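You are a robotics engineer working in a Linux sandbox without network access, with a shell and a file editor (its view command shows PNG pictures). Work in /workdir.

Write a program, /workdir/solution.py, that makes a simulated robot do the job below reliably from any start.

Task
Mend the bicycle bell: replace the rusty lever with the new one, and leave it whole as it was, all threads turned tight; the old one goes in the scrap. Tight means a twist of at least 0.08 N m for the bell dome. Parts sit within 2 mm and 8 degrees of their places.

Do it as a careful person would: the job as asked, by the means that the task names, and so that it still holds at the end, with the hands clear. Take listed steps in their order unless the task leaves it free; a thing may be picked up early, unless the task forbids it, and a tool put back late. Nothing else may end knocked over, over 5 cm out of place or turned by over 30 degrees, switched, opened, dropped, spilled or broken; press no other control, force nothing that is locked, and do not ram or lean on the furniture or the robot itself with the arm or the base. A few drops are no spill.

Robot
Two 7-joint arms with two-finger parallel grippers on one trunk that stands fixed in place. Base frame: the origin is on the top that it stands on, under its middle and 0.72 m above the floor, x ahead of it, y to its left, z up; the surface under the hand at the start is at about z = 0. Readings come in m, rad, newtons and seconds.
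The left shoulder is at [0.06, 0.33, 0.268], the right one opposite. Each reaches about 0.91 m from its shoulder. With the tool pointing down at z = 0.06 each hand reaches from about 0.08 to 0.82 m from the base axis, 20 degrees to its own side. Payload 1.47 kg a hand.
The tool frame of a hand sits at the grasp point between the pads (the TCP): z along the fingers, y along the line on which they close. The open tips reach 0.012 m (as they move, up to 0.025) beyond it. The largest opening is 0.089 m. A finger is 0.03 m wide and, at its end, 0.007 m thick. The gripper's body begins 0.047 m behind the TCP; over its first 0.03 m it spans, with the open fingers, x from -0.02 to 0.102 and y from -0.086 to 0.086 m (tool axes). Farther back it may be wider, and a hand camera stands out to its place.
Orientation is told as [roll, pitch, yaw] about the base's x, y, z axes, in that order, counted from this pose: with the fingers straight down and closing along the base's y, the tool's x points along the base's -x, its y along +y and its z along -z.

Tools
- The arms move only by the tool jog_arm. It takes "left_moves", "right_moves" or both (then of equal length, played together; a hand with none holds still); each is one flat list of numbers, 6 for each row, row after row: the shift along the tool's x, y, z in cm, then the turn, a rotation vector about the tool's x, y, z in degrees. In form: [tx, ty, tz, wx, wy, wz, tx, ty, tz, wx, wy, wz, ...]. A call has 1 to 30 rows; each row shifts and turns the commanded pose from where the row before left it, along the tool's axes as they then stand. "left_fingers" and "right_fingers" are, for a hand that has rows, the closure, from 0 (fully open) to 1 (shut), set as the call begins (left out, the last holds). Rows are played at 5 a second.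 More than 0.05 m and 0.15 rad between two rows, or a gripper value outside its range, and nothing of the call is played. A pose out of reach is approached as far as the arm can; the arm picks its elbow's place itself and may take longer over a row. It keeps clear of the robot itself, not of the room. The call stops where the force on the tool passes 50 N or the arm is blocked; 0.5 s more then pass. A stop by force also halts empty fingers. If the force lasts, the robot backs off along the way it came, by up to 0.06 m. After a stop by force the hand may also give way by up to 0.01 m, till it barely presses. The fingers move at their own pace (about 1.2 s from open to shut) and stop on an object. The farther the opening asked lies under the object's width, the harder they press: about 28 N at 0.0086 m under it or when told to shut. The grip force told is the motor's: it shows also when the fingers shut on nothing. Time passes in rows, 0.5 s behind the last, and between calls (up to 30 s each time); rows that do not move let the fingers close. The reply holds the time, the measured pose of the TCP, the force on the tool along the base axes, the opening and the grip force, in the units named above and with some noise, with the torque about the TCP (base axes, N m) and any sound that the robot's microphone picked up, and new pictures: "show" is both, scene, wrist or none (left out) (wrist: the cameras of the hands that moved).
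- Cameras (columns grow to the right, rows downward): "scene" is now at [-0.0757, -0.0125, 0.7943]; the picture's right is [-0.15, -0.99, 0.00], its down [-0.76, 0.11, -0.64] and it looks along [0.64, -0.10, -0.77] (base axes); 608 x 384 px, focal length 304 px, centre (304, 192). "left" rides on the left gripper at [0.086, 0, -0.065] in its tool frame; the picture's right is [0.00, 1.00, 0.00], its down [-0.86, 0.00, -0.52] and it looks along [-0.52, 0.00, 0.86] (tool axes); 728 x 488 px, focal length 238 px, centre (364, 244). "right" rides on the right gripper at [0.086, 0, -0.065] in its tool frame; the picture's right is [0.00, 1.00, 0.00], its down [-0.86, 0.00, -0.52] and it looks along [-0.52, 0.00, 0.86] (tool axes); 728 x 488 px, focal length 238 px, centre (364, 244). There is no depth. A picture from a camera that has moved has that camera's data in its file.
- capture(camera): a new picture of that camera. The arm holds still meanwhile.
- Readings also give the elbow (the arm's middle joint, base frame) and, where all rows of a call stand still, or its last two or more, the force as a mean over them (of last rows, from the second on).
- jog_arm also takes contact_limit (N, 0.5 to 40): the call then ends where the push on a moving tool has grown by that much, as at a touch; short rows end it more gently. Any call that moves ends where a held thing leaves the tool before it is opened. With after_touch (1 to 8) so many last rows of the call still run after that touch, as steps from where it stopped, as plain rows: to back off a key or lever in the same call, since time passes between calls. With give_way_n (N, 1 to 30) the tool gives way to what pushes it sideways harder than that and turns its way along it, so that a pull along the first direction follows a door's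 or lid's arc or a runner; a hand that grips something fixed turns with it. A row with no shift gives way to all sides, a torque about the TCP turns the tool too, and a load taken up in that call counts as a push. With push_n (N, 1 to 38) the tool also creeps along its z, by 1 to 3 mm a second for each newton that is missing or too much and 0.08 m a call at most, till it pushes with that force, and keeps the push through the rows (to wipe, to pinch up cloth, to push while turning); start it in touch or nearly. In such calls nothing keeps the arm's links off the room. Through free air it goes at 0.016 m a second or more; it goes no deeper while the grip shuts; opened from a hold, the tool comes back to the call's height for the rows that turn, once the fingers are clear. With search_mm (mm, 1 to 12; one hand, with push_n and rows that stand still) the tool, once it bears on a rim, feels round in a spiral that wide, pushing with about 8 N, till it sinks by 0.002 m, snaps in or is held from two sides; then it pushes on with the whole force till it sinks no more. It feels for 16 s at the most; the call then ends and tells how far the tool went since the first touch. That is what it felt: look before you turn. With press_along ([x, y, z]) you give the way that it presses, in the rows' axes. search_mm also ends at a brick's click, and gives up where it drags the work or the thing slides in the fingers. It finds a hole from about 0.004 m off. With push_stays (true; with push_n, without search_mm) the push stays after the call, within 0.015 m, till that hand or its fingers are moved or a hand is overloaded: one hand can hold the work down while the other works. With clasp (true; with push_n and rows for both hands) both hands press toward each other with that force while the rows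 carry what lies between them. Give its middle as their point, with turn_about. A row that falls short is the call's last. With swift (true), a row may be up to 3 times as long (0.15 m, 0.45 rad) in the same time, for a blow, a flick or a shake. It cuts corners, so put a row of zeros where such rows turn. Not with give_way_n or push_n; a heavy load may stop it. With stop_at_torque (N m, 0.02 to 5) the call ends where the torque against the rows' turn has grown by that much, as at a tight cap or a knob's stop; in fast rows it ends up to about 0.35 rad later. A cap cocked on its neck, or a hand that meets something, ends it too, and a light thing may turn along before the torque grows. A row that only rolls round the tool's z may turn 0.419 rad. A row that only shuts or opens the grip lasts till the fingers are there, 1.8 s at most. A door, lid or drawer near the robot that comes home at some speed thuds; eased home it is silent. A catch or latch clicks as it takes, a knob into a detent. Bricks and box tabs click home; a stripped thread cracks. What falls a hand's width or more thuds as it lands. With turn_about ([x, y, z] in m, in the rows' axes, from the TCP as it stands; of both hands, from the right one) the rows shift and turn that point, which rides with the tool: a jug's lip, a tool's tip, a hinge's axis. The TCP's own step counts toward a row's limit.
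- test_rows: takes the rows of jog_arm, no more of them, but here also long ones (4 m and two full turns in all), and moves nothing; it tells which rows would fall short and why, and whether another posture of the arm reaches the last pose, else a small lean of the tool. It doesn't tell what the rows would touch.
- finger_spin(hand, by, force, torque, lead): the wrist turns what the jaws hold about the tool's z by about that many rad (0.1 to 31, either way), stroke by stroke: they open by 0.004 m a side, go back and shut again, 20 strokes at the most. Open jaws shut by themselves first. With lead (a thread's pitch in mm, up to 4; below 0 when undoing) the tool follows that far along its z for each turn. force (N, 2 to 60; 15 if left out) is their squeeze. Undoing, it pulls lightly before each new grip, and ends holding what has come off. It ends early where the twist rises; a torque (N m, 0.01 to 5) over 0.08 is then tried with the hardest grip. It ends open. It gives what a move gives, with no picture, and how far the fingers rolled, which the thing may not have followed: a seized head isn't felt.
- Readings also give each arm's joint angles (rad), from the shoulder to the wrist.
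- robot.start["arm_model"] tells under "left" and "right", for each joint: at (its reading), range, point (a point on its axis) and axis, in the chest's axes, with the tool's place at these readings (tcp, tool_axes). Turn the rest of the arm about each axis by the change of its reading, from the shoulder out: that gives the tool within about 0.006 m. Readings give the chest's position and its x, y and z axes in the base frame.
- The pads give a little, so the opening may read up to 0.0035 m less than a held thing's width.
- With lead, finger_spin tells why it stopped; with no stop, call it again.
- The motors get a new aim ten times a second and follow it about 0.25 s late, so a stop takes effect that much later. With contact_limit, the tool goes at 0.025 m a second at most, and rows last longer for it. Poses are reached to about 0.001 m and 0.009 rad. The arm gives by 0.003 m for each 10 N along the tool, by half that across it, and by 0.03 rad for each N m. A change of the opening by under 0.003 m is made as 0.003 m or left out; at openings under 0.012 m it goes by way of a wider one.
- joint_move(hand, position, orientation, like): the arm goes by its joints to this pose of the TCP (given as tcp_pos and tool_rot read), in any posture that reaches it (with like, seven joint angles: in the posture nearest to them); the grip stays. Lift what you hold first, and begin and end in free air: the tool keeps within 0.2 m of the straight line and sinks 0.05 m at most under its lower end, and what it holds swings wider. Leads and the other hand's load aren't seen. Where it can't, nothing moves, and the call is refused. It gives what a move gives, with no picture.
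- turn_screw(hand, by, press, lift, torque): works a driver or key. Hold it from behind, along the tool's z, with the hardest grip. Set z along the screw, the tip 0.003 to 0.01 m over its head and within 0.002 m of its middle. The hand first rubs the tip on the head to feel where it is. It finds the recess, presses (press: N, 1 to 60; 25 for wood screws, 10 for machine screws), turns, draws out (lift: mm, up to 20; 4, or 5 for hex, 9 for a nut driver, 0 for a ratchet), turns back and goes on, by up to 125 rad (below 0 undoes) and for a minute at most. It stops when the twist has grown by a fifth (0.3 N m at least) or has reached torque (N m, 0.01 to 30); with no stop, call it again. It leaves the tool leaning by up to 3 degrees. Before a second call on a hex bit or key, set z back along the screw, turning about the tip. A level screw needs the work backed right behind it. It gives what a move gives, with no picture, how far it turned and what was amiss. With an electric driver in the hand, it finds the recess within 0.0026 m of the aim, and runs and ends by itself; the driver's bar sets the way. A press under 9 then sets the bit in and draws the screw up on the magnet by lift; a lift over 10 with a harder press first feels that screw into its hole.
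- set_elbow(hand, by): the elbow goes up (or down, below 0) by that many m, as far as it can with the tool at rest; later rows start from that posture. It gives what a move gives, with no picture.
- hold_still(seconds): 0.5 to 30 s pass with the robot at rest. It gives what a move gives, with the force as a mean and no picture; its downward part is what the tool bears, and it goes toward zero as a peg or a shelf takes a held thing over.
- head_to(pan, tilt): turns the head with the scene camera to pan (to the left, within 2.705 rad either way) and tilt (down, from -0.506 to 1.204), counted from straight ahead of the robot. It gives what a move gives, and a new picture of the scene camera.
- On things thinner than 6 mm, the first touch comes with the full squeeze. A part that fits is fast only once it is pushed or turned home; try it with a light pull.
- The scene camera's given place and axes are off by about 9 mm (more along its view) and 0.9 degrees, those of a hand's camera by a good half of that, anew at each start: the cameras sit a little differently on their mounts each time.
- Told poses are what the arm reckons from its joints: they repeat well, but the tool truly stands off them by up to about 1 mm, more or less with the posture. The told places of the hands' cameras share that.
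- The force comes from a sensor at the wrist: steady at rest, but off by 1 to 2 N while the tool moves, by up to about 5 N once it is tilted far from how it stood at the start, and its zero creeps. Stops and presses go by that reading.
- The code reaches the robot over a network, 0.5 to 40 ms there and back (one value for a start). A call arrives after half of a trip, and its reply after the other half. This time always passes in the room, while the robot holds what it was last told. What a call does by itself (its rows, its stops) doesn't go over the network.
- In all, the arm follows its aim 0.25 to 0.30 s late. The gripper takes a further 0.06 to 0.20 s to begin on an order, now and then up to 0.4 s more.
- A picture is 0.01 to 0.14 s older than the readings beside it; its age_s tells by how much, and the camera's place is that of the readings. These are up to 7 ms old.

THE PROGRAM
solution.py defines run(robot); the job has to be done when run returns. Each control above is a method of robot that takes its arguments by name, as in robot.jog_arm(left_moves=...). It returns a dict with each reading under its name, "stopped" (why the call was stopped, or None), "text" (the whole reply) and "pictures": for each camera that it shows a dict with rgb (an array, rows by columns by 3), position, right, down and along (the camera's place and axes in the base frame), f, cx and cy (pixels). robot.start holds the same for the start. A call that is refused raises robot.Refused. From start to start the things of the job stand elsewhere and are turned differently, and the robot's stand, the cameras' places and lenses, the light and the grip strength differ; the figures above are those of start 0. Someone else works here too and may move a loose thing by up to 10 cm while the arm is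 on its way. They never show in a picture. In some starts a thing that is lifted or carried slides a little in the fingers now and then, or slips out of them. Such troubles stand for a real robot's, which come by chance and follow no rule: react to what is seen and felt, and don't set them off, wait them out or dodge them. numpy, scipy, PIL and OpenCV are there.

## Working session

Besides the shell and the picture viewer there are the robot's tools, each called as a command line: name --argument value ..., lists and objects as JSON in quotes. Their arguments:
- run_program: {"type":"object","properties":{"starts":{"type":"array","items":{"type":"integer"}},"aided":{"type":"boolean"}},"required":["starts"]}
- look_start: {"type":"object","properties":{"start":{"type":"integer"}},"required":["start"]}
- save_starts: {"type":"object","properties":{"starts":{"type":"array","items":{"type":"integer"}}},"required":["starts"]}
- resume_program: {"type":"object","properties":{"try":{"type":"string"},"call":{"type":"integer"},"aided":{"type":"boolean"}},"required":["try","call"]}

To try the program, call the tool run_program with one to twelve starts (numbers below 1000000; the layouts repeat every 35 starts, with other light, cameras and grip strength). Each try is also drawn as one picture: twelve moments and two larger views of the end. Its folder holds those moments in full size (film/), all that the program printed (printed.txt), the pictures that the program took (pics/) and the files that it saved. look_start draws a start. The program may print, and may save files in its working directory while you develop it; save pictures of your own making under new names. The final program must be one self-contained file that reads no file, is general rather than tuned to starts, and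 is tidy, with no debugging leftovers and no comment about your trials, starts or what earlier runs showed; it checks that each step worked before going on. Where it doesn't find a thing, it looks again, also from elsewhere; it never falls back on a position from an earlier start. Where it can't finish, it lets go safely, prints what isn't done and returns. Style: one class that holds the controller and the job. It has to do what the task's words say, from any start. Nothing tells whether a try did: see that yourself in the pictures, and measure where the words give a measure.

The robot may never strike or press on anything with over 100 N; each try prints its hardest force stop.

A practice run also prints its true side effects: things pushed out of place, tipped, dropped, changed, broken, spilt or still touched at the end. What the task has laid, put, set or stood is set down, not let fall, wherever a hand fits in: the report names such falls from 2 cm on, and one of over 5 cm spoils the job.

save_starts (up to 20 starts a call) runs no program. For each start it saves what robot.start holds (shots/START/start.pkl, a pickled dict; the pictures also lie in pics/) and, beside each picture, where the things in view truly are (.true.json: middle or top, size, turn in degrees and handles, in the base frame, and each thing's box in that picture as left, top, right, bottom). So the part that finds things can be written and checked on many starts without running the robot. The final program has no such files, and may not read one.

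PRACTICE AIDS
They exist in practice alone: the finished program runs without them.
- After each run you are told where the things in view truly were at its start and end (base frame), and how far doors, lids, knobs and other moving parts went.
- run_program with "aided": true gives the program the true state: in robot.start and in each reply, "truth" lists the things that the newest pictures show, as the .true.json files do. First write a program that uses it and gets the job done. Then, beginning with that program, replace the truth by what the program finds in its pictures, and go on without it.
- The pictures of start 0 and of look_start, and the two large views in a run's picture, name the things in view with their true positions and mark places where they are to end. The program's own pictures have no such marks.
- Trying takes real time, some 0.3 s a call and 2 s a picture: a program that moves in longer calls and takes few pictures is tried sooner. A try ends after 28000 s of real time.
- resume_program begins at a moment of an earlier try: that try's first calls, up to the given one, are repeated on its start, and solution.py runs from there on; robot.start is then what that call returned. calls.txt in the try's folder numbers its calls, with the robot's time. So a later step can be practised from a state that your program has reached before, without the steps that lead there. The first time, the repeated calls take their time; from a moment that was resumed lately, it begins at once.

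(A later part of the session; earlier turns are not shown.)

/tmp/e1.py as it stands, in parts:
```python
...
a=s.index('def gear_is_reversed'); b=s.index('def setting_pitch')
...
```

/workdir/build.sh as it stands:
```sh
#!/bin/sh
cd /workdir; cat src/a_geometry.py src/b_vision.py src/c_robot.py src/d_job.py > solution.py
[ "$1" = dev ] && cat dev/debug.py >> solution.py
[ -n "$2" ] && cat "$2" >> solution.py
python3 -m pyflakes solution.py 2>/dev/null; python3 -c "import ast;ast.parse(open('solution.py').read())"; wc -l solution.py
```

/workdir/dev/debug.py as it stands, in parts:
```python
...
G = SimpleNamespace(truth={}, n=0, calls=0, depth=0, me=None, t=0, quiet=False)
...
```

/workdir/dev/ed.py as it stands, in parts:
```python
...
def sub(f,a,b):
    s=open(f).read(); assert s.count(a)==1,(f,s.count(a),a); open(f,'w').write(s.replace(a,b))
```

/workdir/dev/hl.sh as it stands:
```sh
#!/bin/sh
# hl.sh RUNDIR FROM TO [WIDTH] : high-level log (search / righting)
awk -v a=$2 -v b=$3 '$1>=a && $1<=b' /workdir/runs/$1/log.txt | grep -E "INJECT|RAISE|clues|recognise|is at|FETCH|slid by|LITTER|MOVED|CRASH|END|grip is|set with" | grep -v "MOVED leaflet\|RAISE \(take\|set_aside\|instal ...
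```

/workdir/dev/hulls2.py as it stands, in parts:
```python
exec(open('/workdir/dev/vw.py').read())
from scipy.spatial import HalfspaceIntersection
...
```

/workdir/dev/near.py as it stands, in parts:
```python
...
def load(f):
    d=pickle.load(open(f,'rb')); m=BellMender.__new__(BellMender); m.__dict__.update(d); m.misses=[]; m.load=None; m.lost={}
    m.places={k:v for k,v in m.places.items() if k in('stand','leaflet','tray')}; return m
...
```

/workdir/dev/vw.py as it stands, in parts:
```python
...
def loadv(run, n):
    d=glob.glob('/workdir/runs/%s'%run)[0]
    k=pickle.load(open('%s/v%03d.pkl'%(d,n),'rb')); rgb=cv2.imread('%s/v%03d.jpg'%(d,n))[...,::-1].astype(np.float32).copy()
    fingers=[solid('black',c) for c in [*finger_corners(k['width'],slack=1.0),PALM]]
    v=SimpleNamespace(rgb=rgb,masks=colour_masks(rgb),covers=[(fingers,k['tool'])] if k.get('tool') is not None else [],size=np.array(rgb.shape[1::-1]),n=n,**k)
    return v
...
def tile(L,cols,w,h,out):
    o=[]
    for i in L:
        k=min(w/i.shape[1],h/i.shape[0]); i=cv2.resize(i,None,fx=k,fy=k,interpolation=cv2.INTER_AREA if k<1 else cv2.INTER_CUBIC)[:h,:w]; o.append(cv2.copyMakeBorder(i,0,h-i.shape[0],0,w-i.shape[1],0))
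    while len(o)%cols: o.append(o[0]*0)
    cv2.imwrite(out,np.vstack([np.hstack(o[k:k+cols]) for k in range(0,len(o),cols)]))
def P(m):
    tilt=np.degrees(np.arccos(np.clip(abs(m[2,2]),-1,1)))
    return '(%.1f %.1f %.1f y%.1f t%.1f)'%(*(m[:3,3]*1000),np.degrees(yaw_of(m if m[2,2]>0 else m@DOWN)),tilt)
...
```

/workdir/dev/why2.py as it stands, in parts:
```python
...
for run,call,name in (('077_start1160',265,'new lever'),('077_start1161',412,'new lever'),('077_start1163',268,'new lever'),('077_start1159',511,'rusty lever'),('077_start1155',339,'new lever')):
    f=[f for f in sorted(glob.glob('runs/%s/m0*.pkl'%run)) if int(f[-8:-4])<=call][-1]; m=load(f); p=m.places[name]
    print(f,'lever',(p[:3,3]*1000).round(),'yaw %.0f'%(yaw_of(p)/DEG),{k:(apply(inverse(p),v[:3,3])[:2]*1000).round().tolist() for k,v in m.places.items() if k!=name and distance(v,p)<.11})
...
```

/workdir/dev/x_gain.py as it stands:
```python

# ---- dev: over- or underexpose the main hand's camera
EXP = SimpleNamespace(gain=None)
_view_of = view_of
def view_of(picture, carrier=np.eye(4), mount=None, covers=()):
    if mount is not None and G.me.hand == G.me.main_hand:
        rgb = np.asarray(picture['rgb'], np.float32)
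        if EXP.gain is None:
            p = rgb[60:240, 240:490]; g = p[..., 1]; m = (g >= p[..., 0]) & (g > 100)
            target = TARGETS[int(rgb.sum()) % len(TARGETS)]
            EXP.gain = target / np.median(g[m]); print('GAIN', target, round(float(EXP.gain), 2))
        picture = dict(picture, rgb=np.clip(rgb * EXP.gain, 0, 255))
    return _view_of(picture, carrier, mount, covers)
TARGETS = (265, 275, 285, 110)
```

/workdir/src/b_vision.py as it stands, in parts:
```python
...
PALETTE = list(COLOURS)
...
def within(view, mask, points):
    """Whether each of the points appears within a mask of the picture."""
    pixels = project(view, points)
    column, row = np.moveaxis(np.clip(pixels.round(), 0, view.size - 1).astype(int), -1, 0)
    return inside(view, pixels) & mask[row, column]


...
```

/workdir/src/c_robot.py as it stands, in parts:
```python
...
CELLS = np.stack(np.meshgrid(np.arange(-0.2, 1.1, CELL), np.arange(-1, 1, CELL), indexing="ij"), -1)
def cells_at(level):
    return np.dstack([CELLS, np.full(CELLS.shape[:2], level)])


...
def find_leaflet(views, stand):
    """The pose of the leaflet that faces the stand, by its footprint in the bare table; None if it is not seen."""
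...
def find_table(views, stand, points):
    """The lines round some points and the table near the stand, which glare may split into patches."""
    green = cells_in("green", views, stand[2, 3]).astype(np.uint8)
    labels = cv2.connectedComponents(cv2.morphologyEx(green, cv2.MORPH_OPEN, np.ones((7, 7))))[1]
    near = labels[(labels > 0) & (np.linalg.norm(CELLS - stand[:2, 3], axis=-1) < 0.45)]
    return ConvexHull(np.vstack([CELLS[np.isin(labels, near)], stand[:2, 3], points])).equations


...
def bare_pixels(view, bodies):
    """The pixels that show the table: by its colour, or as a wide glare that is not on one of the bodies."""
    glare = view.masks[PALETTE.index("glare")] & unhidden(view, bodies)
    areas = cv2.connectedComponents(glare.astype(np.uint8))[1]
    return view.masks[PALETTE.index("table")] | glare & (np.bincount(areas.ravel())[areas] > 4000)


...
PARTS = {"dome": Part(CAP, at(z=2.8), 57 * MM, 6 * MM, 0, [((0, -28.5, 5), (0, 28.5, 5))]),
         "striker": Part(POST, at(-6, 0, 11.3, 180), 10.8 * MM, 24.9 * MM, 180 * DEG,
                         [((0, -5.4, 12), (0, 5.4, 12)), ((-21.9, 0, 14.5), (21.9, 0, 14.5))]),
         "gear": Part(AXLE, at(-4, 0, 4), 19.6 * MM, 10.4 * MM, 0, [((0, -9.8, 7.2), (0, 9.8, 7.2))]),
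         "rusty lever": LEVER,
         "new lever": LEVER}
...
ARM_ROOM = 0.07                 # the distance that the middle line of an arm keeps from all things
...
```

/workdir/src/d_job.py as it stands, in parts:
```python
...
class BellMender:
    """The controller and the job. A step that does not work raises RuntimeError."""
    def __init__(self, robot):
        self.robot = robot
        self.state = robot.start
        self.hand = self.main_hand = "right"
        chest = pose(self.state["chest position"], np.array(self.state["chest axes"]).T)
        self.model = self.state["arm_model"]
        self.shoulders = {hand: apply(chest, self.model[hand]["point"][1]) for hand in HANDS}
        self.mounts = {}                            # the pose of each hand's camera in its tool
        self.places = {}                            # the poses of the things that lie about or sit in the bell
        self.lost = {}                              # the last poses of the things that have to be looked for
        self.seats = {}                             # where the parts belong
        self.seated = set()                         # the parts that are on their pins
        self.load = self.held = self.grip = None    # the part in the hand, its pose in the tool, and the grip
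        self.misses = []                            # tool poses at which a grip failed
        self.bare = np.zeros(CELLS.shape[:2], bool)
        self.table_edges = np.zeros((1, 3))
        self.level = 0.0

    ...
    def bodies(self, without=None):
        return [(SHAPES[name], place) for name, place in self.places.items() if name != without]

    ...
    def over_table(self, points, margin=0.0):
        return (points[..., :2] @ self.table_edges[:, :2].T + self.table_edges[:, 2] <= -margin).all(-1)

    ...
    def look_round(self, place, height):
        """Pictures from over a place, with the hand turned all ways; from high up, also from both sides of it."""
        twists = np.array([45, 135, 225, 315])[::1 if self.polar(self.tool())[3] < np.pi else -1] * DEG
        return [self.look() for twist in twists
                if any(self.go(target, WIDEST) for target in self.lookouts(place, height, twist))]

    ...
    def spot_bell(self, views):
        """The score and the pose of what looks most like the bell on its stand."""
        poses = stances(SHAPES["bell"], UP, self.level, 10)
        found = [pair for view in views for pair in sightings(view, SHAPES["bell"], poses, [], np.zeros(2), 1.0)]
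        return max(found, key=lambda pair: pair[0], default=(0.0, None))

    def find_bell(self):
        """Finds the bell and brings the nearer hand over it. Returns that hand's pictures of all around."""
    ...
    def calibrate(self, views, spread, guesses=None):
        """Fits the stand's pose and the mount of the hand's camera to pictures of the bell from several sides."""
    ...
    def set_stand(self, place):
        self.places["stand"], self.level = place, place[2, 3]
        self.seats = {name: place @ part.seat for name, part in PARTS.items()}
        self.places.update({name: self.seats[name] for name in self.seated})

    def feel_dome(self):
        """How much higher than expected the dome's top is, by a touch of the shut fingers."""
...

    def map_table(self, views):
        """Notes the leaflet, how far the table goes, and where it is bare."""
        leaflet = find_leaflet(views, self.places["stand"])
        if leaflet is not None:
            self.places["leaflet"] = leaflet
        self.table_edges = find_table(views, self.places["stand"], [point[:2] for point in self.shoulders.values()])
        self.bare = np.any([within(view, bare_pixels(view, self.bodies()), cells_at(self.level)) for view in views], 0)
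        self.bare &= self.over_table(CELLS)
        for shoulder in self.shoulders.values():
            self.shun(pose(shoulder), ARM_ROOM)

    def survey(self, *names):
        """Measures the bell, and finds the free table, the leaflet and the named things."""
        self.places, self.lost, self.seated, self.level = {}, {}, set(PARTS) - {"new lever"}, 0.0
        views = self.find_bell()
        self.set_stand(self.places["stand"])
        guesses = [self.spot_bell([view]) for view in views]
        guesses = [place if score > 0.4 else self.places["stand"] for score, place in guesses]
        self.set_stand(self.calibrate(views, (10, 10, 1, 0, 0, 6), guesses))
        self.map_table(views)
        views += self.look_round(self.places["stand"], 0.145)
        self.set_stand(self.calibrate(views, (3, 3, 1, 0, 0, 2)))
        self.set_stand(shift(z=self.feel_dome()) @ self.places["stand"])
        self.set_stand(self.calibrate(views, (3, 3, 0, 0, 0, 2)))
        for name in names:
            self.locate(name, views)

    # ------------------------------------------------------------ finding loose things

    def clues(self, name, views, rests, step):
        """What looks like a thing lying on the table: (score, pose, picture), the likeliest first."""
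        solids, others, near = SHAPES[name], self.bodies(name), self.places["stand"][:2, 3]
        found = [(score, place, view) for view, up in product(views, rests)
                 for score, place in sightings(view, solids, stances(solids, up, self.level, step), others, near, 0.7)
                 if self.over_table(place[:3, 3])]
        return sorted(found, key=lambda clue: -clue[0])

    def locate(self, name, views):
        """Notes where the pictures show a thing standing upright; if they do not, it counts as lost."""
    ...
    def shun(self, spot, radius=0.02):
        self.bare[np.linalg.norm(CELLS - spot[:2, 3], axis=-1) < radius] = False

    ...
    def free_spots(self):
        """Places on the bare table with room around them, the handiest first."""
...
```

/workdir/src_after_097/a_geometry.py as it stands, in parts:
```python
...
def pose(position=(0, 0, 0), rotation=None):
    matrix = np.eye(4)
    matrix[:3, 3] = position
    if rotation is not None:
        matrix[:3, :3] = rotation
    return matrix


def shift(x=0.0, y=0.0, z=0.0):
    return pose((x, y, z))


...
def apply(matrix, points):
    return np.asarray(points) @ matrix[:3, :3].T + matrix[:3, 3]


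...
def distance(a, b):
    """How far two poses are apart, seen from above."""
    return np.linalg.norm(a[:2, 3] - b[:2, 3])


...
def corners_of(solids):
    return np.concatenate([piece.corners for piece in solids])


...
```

```bash
cd /workdir; for s in 1408 1409 1411; do sh dev/hl.sh 104_start$s 0 120 150 | head -8; echo; done
python3 - <<'E'
exec(open('dev/vw.py').read())
from scipy.spatial import HalfspaceIntersection
L=[]
for s in (1408,1409,1411):
    d='104_start%d'%s
    f=sorted(glob.glob('runs/'+d+'/m0*.pkl')); m=pickle.load(open(f[7],'rb')); E=m['table_edges']
    print(s, np.round(HalfspaceIntersection(E,np.array([.25,-.25])).intersections,2).tolist(), list(m['places']))
    for n in (0,1,2,3):
        v=loadv(d,n); im=v.rgb[...,::-1].astype('uint8').copy()
        g=v.masks[PALETTE.index('green')]; im[g&(np.indices(g.shape).sum(0)%6==0)]=(255,0,255)
        L.append(im)
tile(L,4,400,268,'/tmp/a.png')
E
```

```text
46 clues tray 0.01(394 -391 -0 y90 t0) TRUE [0.29,-0.56,0.012] y-90 t0
46 clues new lever 0.80(187 -346 -0 y60 t0) 0.39(42 -7 -0 y90 t0) 0.34(3 133 -0 y10 t0) TRUE [0.185,-0.336,0.007] y172 t0
65 recognise [8,9,10,11] 0.02 (281 -299 -0 y-92 t0)
82 clues tray TRUE [0.29,-0.56,0.012] y-90 t0
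99 clues tray TRUE [0.29,-0.56,0.012] y-90 t0
116 clues tray TRUE [0.29,-0.56,0.012] y-90 t0

47 clues tray 0.03(212 -400 -0 y80 t0) TRUE [0.29,-0.56,0.012] y-90 t0
47 clues new lever 0.68(158 -321 -0 y70 t0) 0.38(194 -284 -0 y-150 t0) 0.34(43 -1 -0 y110 t0) TRUE [0.156,-0.311,0.007] y-177 t0
66 recognise [8,9,10,11] 0.03 (277 -297 -0 y88 t0)
82 clues tray TRUE [0.29,-0.56,0.012] y-90 t0
99 clues tray TRUE [0.29,-0.56,0.012] y-90 t0
113 clues tray TRUE [0.29,-0.56,0.012] y-90 t0

44 clues tray 0.03(191 -396 -0 y80 t0) TRUE [0.29,-0.56,0.012] y-90 t0
44 clues new lever 0.63(155 -168 -0 y-80 t0) 0.35(32 28 -0 y130 t0) 0.19(207 -238 -0 y140 t0) TRUE [0.165,-0.176,0.007] y25 t0
64 recognise [8,9,10,11] 0.04 (285 -299 -0 y-92 t0)
81 clues tray TRUE [0.29,-0.56,0.012] y-90 t0
98 clues tray TRUE [0.29,-0.56,0.012] y-90 t0
115 clues tray TRUE [0.29,-0.56,0.012] y-90 t0

1408 [[0.42, -0.2], [-0.07, -0.24], [-0.07, -0.17], [-0.06, 0.3], [0.06, -0.33], [0.43, -0.27], [0.43, -0.4], [0.11, 0.27], [0.06, 0.33], [0.35, -0.44], [0.29, -0.44]] ['stand', 'rusty lever', 'gear', 'striker', 'dome', 'leaflet']
1409 [[0.38, -0.12], [0.06, -0.33], [0.17, -0.39], [0.38, -0.26], [-0.02, -0.11], [0.3, -0.44], [0.36, -0.44], [0.06, 0.33], [-0.02, 0.27]] ['stand', 'rusty lever', 'striker', 'gear', 'dome', 'leaflet']
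1411 [[0.45, -0.14], [-0.06, -0.26], [0.14, -0.38], [0.29, -0.45], [0.06, 0.33], [0.45, -0.44], [0.4, -0.45], [-0.06, -0.05], [-0.07, -0.2], [-0.07, -0.13]] ['stand', 'rusty lever', 'striker', 'gear', 'dome', 'leaflet']
```

View /tmp/a.png

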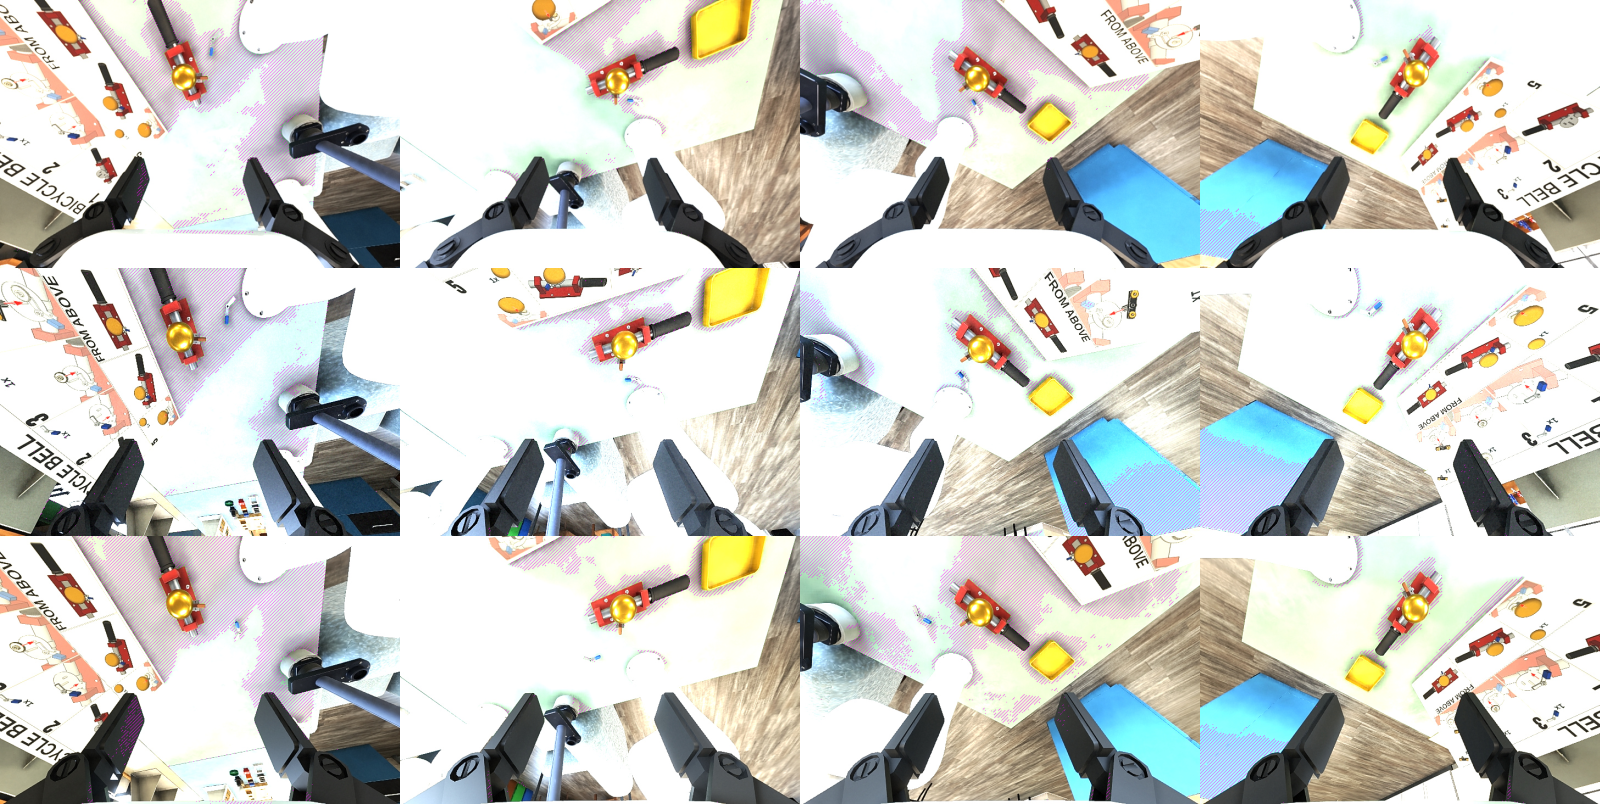

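```bash
cd /workdir; ls runs/103_start506/pics | head -5; cat > /tmp/h3.py <<'E'
exec(open('/workdir/dev/vw.py').read())
from scipy.spatial import HalfspaceIntersection
import collections, json
from multiprocessing import Pool
def one(d):
    f=sorted(glob.glob(d+'/m0[01]*.pkl'))
    if len(f)<10 or not os.path.exists(d+'/v000.jpg') or int(f[0][-8:-4])>15: return
    m=pickle.load(open(f[7],'rb')); st=m['places']['stand']
    vs=[loadv(os.path.basename(d),n) for n in range(4)]
    E=find_table(vs,st,[(.06,.33),(.06,-.33)])
    tray=apply(st,np.array([.26,.01,0]))[:2]
    p=vs[0].rgb[60:240,240:490]; g=p[...,1]; k=(g>=p[...,0])&(g>100)
    return '%.2f,%.2f'%tuple(st[:2,3]),os.path.basename(d),round(float(-(E[:,:2]@tray+E[:,2]).max()),3),float(np.median(g[k]))
ds=[d for d in sorted(glob.glob('runs/*_start*')) if int(os.path.basename(d)[:3])>=63]
res=collections.defaultdict(list)
for r in Pool(4).map(one,ds):
    if r: res[r[0]].append(r[1:])
for k,L in res.items():
    print(k,len(L),'bright',np.percentile([l[2] for l in L if l[0][:3]!='104'] or [0],[0,50,90,100]),sorted(L,key=lambda l:l[1])[:7])
E
python3 /tmp/h3.py
```

```text
000_left.json
000_left.png
000_right.json
000_right.png
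000_scene.json
0.51,0.27 22 bright [166.  194.5 245.9 254. ] [('104_start1406', 0.025, 255.0), ('063_start317', 0.13, 254.0), ('064_start1021', 0.13, 185.0), ('103_start317', 0.13, 254.0), ('064_start1017', 0.131, 179.0), ('076_start1122', 0.131, 177.0), ('085_start1196', 0.131, 179.0)]
0.55,-0.07 43 bright [153.  202.  236.2 255. ] [('100_start506', 0.052, 255.0), ('103_start506', 0.055, 255.0), ('104_start1407', 0.071, 255.0), ('100_start509', 0.084, 205.0), ('093_start1244', 0.086, 253.0), ('077_start1174', 0.087, 194.0), ('076_start1139', 0.092, 204.0)]
0.28,-0.30 44 bright [147.  166.  183.4 226. ] [('104_start1408', -0.13, 255.0), ('104_start1411', -0.09, 255.0), ('104_start1409', 0.055, 254.0), ('065_start1028', 0.129, 149.0), ('065_start1030', 0.13, 172.0), ('066_start1039', 0.13, 154.0), ('076_start1123', 0.13, 161.0)]
0.44,0.13 11 bright [158.  180.5 199.  217. ] [('104_start1427', 0.01, 254.0), ('093_start1252', 0.13, 158.0), ('077_start1182', 0.139, 163.0), ('097_start1287', 0.139, 169.0), ('085_start1217', 0.143, 197.0), ('097_start1392', 0.143, 217.0), ('097_start1357', 0.144, 185.0)]
0.45,-0.07 4 bright [186.  203.  228.7 238. ] [('091_start236', 0.13, 186.0), ('085_start1216', 0.148, 238.0), ('066_start1041', 0.15, 199.0), ('076_start1146', 0.15, 207.0)]
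```

```bash
cd /workdir; python3 - <<'E'
exec(open('/workdir/dev/ed.py').read())
s=open(J).read()
a=s.index('    def map_table(self, views):'); b=s.index('    # ------------------------------------------------------------ finding loose things')
s=s[:a]+'''    def map_table(self, views):
        """Notes how far the table goes, under the arms and the known things at least, and where it is bare."""
        known = [*self.shoulders.values(), *(apply(place, corners_of(solids)) for solids, place in self.bodies())]
        self.table_edges = find_table(views, self.places["stand"], np.vstack(known)[:, :2])
        self.bare = np.any([within(view, bare_pixels(view, self.bodies()), cells_at(self.level)) for view in views], 0)
        self.bare &= self.over_table(CELLS)
        for shoulder in self.shoulders.values():
            self.shun(pose(shoulder), ARM_ROOM)

    def survey(self, *names):
        """Measures the bell, and finds the leaflet, the named things and the free table."""
        self.places, self.lost, self.seated, self.level = {}, {}, set(PARTS) - {"new lever"}, 0.0
        overviews = self.find_bell()
        self.set_stand(self.places["stand"])
        guesses = [self.spot_bell([view]) for view in overviews]
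        guesses = [place if score > 0.4 else self.places["stand"] for score, place in guesses]
        self.set_stand(self.calibrate(overviews, (10, 10, 1, 0, 0, 6), guesses))
        leaflet = find_leaflet(overviews, self.places["stand"])
        if leaflet is not None:
            self.places["leaflet"] = leaflet
        views = overviews + self.look_round(self.places["stand"], 0.145)
        self.set_stand(self.calibrate(views, (3, 3, 1, 0, 0, 2)))
        self.set_stand(shift(z=self.feel_dome()) @ self.places["stand"])
        self.set_stand(self.calibrate(views, (3, 3, 0, 0, 0, 2)))
        for name in names:
            self.locate(name, views)
        self.map_table(overviews)

'''+s[b:]
open(J,'w').write(s)
sub(J,'''                 if self.over_table(place[:3, 3])]''','''                 if self.over_table(place[:3, 3], margin=-0.1)]''')
sub(R,'''stand[:2, 3], points])).equations''','''points])).equations''')
E
awk 'length>120' src/*.py
cat > /tmp/h4.py <<'E'
exec(open('/workdir/dev/vw.py').read())
exec(open('/workdir/src/d_job.py').read())
from scipy.spatial import HalfspaceIntersection
import collections
from multiprocessing import Pool
cv2.setNumThreads(1)
D=np.array([(np.cos(a),np.sin(a)) for a in np.arange(8)*np.pi/4])
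def one(d):
    f=sorted(glob.glob(d+'/m0[01]*.pkl'))
    if len(f)<10 or not os.path.exists(d+'/v008.jpg') or int(f[0][-8:-4])>15: return
    st=pickle.load(open(f[8],'rb')); m=BellMender.__new__(BellMender); m.__dict__.update(st)
    if 'stand' not in m.places or len(m.seated)<4: return
    vs=[loadv(os.path.basename(d),n) for n in range(8)]
    for v in vs: v.camera=v.carrier@m.mounts[v.hand]
    old=dict(m.places); oldE=m.table_edges; m.table_edges=np.zeros((1,3)); m.lost={}
    for n in ('tray','new lever'): m.places.pop(n,None)
    msg=[]
    for n in ('tray','new lever'):
        m.locate(n,vs)
        a,b=old.get(n),m.places.get(n)
        if a is None or b is None or distance(a,b)>.003: msg.append((n,a is not None and P(a),b is not None and P(b)))
    m.map_table(vs[:4]); s=m.places['stand'][:2,3]
    ext=[(HalfspaceIntersection(E,s*.9+np.array([.02,0])).intersections@D.T).max(0) for E in (oldE,m.table_edges)]
    return '%.2f,%.2f'%tuple(s),os.path.basename(d),ext,msg,len(m.free_spots())
ds=[d for d in sorted(glob.glob('runs/*_start*')) if int(os.path.basename(d)[:3])>=63]
res=collections.defaultdict(list)
for r in Pool(4).map(one,ds):
    if r: res[r[0]].append(r)
for k,L in res.items():
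    A=np.array([l[2] for l in L]); med=np.median(A[:,0],0); print(k,len(L),med.round(2))
    for l in L:
        e=np.round((np.array(l[2])-med)*100).astype(int)
        if e[1].max()>3 or l[3] or l[4]<80: print('  ',l[1],*e[1],l[3],l[4])
E
time python3 /tmp/h4.py
```

```text
0.51,0.27 22 [1.02 0.95 0.81 0.29 0.2  0.25 0.53 0.52]
   104_start1406 -18 0 -9 -9 -26 -6 -20 -6 [('tray', '(688.8 459.5 -0.3 y44.6 t0.0)', '(689.7 463.5 -0.3 y45.5 t0.0)')] 80
0.55,-0.07 43 [0.95 0.78 0.4  0.42 0.2  0.4  0.42 0.96]
   065_start1022 0 8 -1 0 0 0 0 1 [] 80
   065_start1025 0 4 -1 0 0 0 -1 -1 [] 80
   065_start1027 0 5 0 1 0 -1 -1 -1 [] 80
   065_start1032 0 5 0 1 0 -1 0 1 [] 80
   066_start1038 0 4 -1 0 0 -1 0 -1 [] 80
   066_start1043 0 5 0 1 0 -1 0 0 [] 80
   066_start1046 0 5 0 1 0 0 0 0 [] 80
   076_start1127 0 8 -2 -1 0 1 -1 0 [] 80
   076_start1148 -1 5 -1 0 0 0 -1 -1 [] 80
   077_start1165 0 4 -1 0 0 1 0 0 [] 80
   085_start1200 0 4 -1 0 0 0 -1 -1 [] 80
   091_start1202 0 5 -1 0 0 -11 0 0 [] 80
   091_start1207 -1 5 0 1 0 -1 -1 -1 [] 80
   092_start1207 -1 5 0 1 0 -1 0 0 [] 80
   093_start1213 -1 4 0 1 0 0 -1 -1 [] 80
   093_start1218 0 5 -2 -1 0 1 0 -1 [] 80
   093_start1221 0 5 0 0 0 0 0 0 [] 80
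   100_start513 0 6 0 1 0 -1 0 0 [] 80
   104_start1407 -1 8 -2 -23 -20 -21 0 -11 [] 80
   104_start1410 0 4 -4 -23 -10 -15 0 1 [] 80
   104_start1412 0 5 -4 -23 -25 -20 0 -1 [] 80
0.28,-0.30 44 [0.74 0.87 0.5  0.3  0.07 0.54 0.7  0.98]
   064_start1018 0 0 -1 -1 0 -1 0 4 [] 80
   065_start1029 0 0 -1 -1 -1 -1 0 4 [] 80
   066_start1045 0 0 -1 -1 0 0 -1 4 [] 80
   076_start1121 0 0 -1 -1 0 1 0 4 [] 80
   076_start1123 0 0 -1 -1 0 -1 -1 4 [] 80
   076_start1150 0 0 0 -1 0 -1 -1 4 [] 80
   077_start1158 0 0 -1 -1 0 0 0 4 [] 80
   077_start1159 0 0 -1 -3 -1 -1 0 4 [] 80
   085_start1193 0 0 -1 -1 0 -1 0 4 [] 80
   085_start1201 0 0 -1 -1 0 0 0 4 [] 80
   093_start1220 0 0 -1 -3 0 0 -1 4 [] 80
   104_start1408 -10 -54 -17 -5 0 -28 -8 -12 [('tray', False, '(291.5 -562.5 -0.4 y90.4 t0.0)')] 80
   104_start1409 -15 -50 -17 -11 -5 -27 -8 -24 [('tray', False, '(288.8 -562.5 -0.4 y88.9 t0.0)')] 66
   104_start1411 -9 -47 -17 -11 0 -27 -8 -16 [('tray', False, '(288.0 -562.4 -0.5 y89.6 t0.0)')] 75
0.44,0.13 11 [0.95 0.8  0.72 0.25 0.2  0.4  0.67 0.58]
0.45,-0.07 4 [0.85 0.71 0.4  0.42 0.2  0.42 0.44 0.89]
   066_start1041 -1 7 -3 -3 0 -1 -3 -1 [] 80
   076_start1146 0 7 -3 -2 0 -1 -3 0 [] 80
   085_start1216 -1 7 -2 -2 0 -1 -3 0 [] 80
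   091_start236 0 7 -1 -4 0 -1 -3 -1 [] 80
real	3m28.718s
user	6m39.201s
sys	0m3.485s
```

```bash
cd /workdir; python3 - <<'E'
s=open('dev/x_gain.py').read()
s=s.replace("target = TARGETS[int(rgb.sum()) % len(TARGETS)]","target = 245 if np.median(g[m]) < 176 and G.me.places['stand'][0, 3] < .35 else 105")
s=s.replace("TARGETS = (265, 275, 285, 110)\n","")
open('dev/x_gain.py','w').write(s)
E
./build.sh dev dev/x_gain.py
```

```text
1968 solution.py
```

run_program --starts '[1408,1409,1411,1416,1417,1418,1437,1462]' --aided true

```text
start 1408: the program ran to its end; ended at 916 s after 656 calls; force stops 0; side effects: none; picture: runs/105_start1408/film.png
truly, at the start (base frame, m): new lever middle [0.185, -0.336, 0.007], turned 172.0 degrees; bell dome middle [0.28, -0.3, 0.084], turned -90.0 degrees; rusty lever middle [0.252, -0.294, 0.073], turned -90.0 degrees; bikebell scrap top [0.29, -0.56, 0.004], turned -90.0 degrees; scrap middle [0.29, -0.56, 0.012], turned -90.0 degrees; leaflet middle [0.529, -0.359, 0.133], turned -88.0 degrees
truly, at the end (base frame, m): new lever middle [0.252, -0.294, 0.073], turned -89.0 degrees; bell dome middle [0.28, -0.3, 0.084], turned -90.0 degrees; rusty lever middle [0.29, -0.56, 0.011], turned -150.0 degrees; bikebell scrap top [0.29, -0.56, 0.004], turned -90.0 degrees; leaflet middle [0.529, -0.359, 0.133], turned -88.0 degrees; scrap middle [0.29, -0.56, 0.012], turned -90.0 degrees
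GAIN 245 1.6
Mishap: the fingers did not get hold of the new lever.
The bell is mended and the rusty lever is in the scrap.

start 1409: the program ran to its end; ended at 558 s after 354 calls; force stops 0; side effects: none; picture: runs/105_start1409/film.png
truly, at the start (base frame, m): new lever middle [0.156, -0.311, 0.007], turned -177.0 degrees; bell dome middle [0.28, -0.3, 0.084], turned -90.0 degrees; rusty lever middle [0.252, -0.294, 0.073], turned -90.0 degrees; bikebell scrap top [0.29, -0.56, 0.004], turned -90.0 degrees; scrap middle [0.29, -0.56, 0.012], turned -90.0 degrees; leaflet middle [0.475, -0.264, 0.133], turned -95.0 degrees
truly, at the end (base frame, m): new lever middle [0.252, -0.294, 0.073], turned -90.0 degrees; bell dome middle [0.28, -0.3, 0.084], turned -89.0 degrees; rusty lever middle [0.289, -0.559, 0.011], turned -152.0 degrees; bikebell scrap top [0.29, -0.56, 0.004], turned -90.0 degrees; leaflet middle [0.475, -0.264, 0.133], turned -95.0 degrees; scrap middle [0.29, -0.56, 0.012], turned -90.0 degrees
GAIN 245 1.73
Mishap: the new lever slipped out of the fingers.
Mishap: the striker does not go onto its pin.
The bell is mended and the rusty lever is in the scrap.

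start 1411: the program ran to its end; ended at 1045 s after 713 calls; force stops 0; side effects: none; picture: runs/105_start1411/film.png
truly, at the start (base frame, m): new lever middle [0.165, -0.176, 0.007], turned 25.0 degrees; bell dome middle [0.28, -0.3, 0.084], turned -90.0 degrees; rusty lever middle [0.252, -0.294, 0.073], turned -90.0 degrees; bikebell scrap top [0.29, -0.56, 0.004], turned -90.0 degrees; leaflet middle [0.548, -0.291, 0.133], turned -91.0 degrees; scrap middle [0.29, -0.56, 0.012], turned -90.0 degrees
truly, at the end (base frame, m): new lever middle [0.252, -0.294, 0.073], turned -90.0 degrees; bell dome middle [0.28, -0.3, 0.084], turned -86.0 degrees; rusty lever middle [0.288, -0.559, 0.011], turned -151.0 degrees; bikebell scrap top [0.29, -0.56, 0.004], turned -90.0 degrees; leaflet middle [0.548, -0.291, 0.133], turned -91.0 degrees; scrap middle [0.29, -0.56, 0.012], turned -90.0 degrees
GAIN 245 1.41
Mishap: the new lever is not where it was.
Mishap: the new lever slipped out of the fingers.
Mishap: the striker is not where it was.
The bell is mended and the rusty lever is in the scrap.

start 1416: the program ran to its end; ended at 452 s after 288 calls; force stops 0; side effects: none; picture: runs/105_start1416/film.png
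truly, at the start (base frame, m): new lever middle [0.299, 0.052, 0.007], turned -108.0 degrees; bell dome middle [0.55, -0.07, 0.084], turned 0.0 degrees; rusty lever middle [0.544, -0.098, 0.073], turned 0.0 degrees; bikebell scrap top [0.81, -0.06, 0.004], turned 0.0 degrees; leaflet middle [0.652, 0.216, 0.133], turned -10.0 degrees
truly, at the end (base frame, m): new lever middle [0.544, -0.098, 0.073], turned -1.0 degrees; bell dome middle [0.55, -0.07, 0.084], turned 5.0 degrees; rusty lever middle [0.812, -0.058, 0.011], turned -10.0 degrees; bikebell scrap top [0.81, -0.06, 0.004], turned 0.0 degrees; scrap middle [0.81, -0.06, 0.012], turned 0.0 degrees; leaflet middle [0.652, 0.216, 0.133], turned -10.0 degrees
GAIN 105 0.55
The bell is mended and the rusty lever is in the scrap.

start 1417: the program ran to its end; ended at 444 s after 287 calls; force stops 0; side effects: none; picture: runs/105_start1417/film.png
truly, at the start (base frame, m): new lever middle [0.6, -0.18, 0.007], turned 43.0 degrees; bell dome middle [0.55, -0.07, 0.084], turned 0.0 degrees; rusty lever middle [0.544, -0.098, 0.073], turned 0.0 degrees; bikebell scrap top [0.81, -0.06, 0.004], turned 0.0 degrees; leaflet middle [0.626, 0.248, 0.133], turned -2.0 degrees
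truly, at the end (base frame, m): new lever middle [0.544, -0.098, 0.073], turned 0.0 degrees; bell dome middle [0.55, -0.07, 0.084], turned 5.0 degrees; rusty lever middle [0.813, -0.06, 0.011], turned -10.0 degrees; bikebell scrap top [0.81, -0.06, 0.004], turned 0.0 degrees; scrap middle [0.81, -0.06, 0.012], turned 0.0 degrees; leaflet middle [0.626, 0.248, 0.133], turned -2.0 degrees
GAIN 105 0.5
The bell is mended and the rusty lever is in the scrap.

start 1418: the program ran to its end; ended at 440 s after 281 calls; force stops 0; side effects: none; picture: runs/105_start1418/film.png
truly, at the start (base frame, m): new lever middle [0.675, -0.181, 0.007], turned -119.0 degrees; bell dome middle [0.55, -0.07, 0.084], turned 0.0 degrees; rusty lever middle [0.544, -0.098, 0.073], turned 0.0 degrees; bikebell scrap top [0.81, -0.06, 0.004], turned 0.0 degrees; leaflet middle [0.674, 0.148, 0.133], turned 3.0 degrees
truly, at the end (base frame, m): new lever middle [0.544, -0.098, 0.073], turned 0.0 degrees; bell dome middle [0.55, -0.07, 0.084], turned 2.0 degrees; rusty lever middle [0.813, -0.058, 0.011], turned -12.0 degrees; bikebell scrap top [0.81, -0.06, 0.004], turned 0.0 degrees; leaflet middle [0.674, 0.148, 0.133], turned 3.0 degrees; scrap middle [0.81, -0.06, 0.012], turned 0.0 degrees
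GAIN 105 0.47
The bell is mended and the rusty lever is in the scrap.

start 1437: the program ran to its end; ended at 462 s after 286 calls; force stops 0; side effects: none; picture: runs/105_start1437/film.png
truly, at the start (base frame, m): new lever middle [0.538, 0.091, 0.007], turned -49.0 degrees; bell dome middle [0.509, 0.269, 0.084], turned 45.0 degrees; rusty lever middle [0.525, 0.245, 0.073], turned 45.0 degrees; bikebell scrap top [0.686, 0.46, 0.004], turned 45.0 degrees; leaflet middle [0.365, 0.476, 0.133], turned 58.0 degrees; scrap middle [0.686, 0.46, 0.012], turned 45.0 degrees
truly, at the end (base frame, m): new lever middle [0.524, 0.245, 0.073], turned 45.0 degrees; bell dome middle [0.509, 0.269, 0.084], turned 50.0 degrees; rusty lever middle [0.687, 0.46, 0.011], turned -20.0 degrees; bikebell scrap top [0.686, 0.46, 0.004], turned 45.0 degrees; leaflet middle [0.365, 0.476, 0.133], turned 58.0 degrees; scrap middle [0.686, 0.46, 0.012], turned 45.0 degrees
GAIN 105 0.51
The bell is mended and the rusty lever is in the scrap.

start 1462: the program ran to its end; ended at 528 s after 324 calls; force stops 0; side effects: none; picture: runs/105_start1462/film.png
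truly, at the start (base frame, m): new lever middle [0.551, -0.063, 0.007], turned 119.0 degrees; bell dome middle [0.438, 0.127, 0.084], turned 45.0 degrees; rusty lever middle [0.454, 0.104, 0.073], turned 45.0 degrees; bikebell scrap top [0.615, 0.318, 0.004], turned 45.0 degrees; leaflet middle [0.212, 0.237, 0.133], turned 43.0 degrees
truly, at the end (base frame, m): new lever middle [0.454, 0.104, 0.073], turned 46.0 degrees; bell dome middle [0.438, 0.127, 0.084], turned 50.0 degrees; rusty lever middle [0.616, 0.318, 0.011], turned 77.0 degrees; bikebell scrap top [0.615, 0.318, 0.004], turned 45.0 degrees; leaflet middle [0.212, 0.237, 0.133], turned 43.0 degrees; scrap middle [0.615, 0.318, 0.012], turned 45.0 degrees
GAIN 105 0.59
The bell is mended and the rusty lever is in the scrap.
```

```bash
cd /workdir; python3 dev/verdict.py 105 | cut -c1-150; sh dev/hl.sh 105_start1408 0 700 150 | head -40
```

```text
105_start1408 L8 ok  656 y+1 the fingers did not get hold of the new lever
105_start1409 L9 ok  354 y+2 the new lever slipped out of the fingers; the striker does not go onto its pin
105_start1411 L11 ok  713 y+2 the new lever is not where it was; the new lever slipped out of the fingers; the striker is not where it was
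105_start1416 L16 ok  288 y+1 
105_start1417 L17 ok  287 y+1 
105_start1418 L18 ok  281 y+1 
105_start1437 L2 ok  286 y+2 
105_start1462 L27 ok  324 y+6 
46 clues tray 0.95(290 -561 -0 y90 t0) 0.17(517 -261 -0 y70 t0) 0.14(517 -172 -0 y30 t0) TRUE [0.29,-0.56,0.012] y-90 t0
46 clues new lever 0.78(186 -346 -0 y60 t0) 0.46(209 -296 -0 y-110 t0) 0.36(192 -675 -0 y-50 t0) TRUE [0.185,-0.336,0.007] y172 t0
92 MOVED bell dome [0.28,-0,0.086] -88 0 -> [0.28,-0,0.09] -88 0
96 slid by [-0 0 2 0 0 0] TRUE [0.361,-0,0.05] y-109 t0
157 FETCH new lever
174 MOVED new lever [0.185,-0.336,0.007] 172 0 -> [0.189,-0.353,0.007] 156 0
176 FETCH new lever
193 MOVED new lever [0.189,-0.353,0.007] 156 0 -> [0.185,-0.372,0.007] -154 0
193 RAISE close_on the fingers did not get hold of the new lever
194 MOVED new lever [0.185,-0.372,0.007] -154 0 -> [0.189,-0.373,0.007] -142 0
215 recognise [23,24,25,26] 0.15 (188 -360 -0 y47 t0)
233 clues new lever 0.51(198 -372 -0 y120 t0) 0.49(164 -342 12 y150 t34) 0.42(204 -327 13 y-138 t90) TRUE [0.189,-0.373,0.007] y-142 t0
249 recognise [31,32,33,34] 0.74 (198 -379 -0 y107 t0)
249 is at (198 -379 -0 y107 t0) tilt 0 mid (193 -373 6 y0 t0) False TRUE [0.189,-0.373,0.007] y-142 t0
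249 FETCH new lever
261 MOVED new lever [0.189,-0.372,0.007] -142 0 -> [0.153,-0.396,0.007] -145 0
282 recognise [36,37,38,39] 0.31 (145 -351 7 y110 t16)
299 clues new lever 0.52(142 -355 -0 y-60 t0) 0.48(161 -401 4 y120 t90) 0.18(111 -389 4 y60 t90) TRUE [0.153,-0.396,0.007] y-145 t0
316 recognise [44,45,46,47] 0.27 (146 -350 7 y107 t16)
334 recognise [48,49,50,51] 0.09 (266 -293 65 y167 t0)
351 clues new lever 0.49(183 -353 12 y-30 t34) 0.47(161 -393 -0 y120 t0) 0.45(142 -351 -0 y-60 t0) TRUE [0.153,-0.396,0.007] y-145 t0
368 clues new lever 0.59(164 -397 -0 y120 t0) 0.37(41 15 12 y-120 t34) 0.36(13 59 7 y150 t16) TRUE [0.153,-0.396,0.007] y-145 t0
390 recognise [60,61,62,63] 0.00 None
407 recognise [64] 0.00 None
425 clues new lever 0.57(162 -398 -0 y120 t0) 0.40(41 2 12 y-120 t34) 0.35(-18 46 12 y-30 t34) TRUE [0.153,-0.396,0.007] y-145 t0
439 clues new lever 0.41(181 -344 12 y0 t34) 0.41(128 -377 7 y180 t16) 0.41(-10 51 12 y-60 t34) TRUE [0.153,-0.396,0.007] y-145 t0
454 recognise [73] 0.00 None
485 clues new lever 0.55(161 -393 -0 y120 t0) 0.45(123 -429 12 y-120 t34) 0.43(205 -342 7 y30 t16) TRUE [0.153,-0.396,0.007] y-145 t0
502 recognise [78,79,80,81] 0.70 (161 -402 0 y105 t0)
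502 is at (161 -402 0 y105 t0) tilt 0 mid (156 -395 7 y0 t0) False TRUE [0.153,-0.396,0.007] y-145 t0
502 FETCH new lever
656 END real 1289 s cpu 114
```

```bash
cd /workdir; ./build.sh; rm -rf src_after_105; cp -r src src_after_105; md5sum solution.py; awk 'length>120' solution.py; grep -n -i "truth\|open(\|pickle\|debug\|start [0-9]\|trial" solution.py; python3 - <<'E'
import ast,re
s=open('solution.py').read(); t=ast.parse(s)
names=[n.name for n in ast.walk(t) if isinstance(n,(ast.FunctionDef,ast.ClassDef))]+[x.id for n in t.body if isinstance(n,ast.Assign) for tg in n.targets for x in ast.walk(tg) if isinstance(x,ast.Name)]
print('unused:',[n for n in names if len(re.findall(r'\b%s\b'%n,s))<2])
E
```

```text
1826 solution.py
54f0a727dd7a47d2a868c0157c34fc21  solution.py
unused: ['__init__']
```

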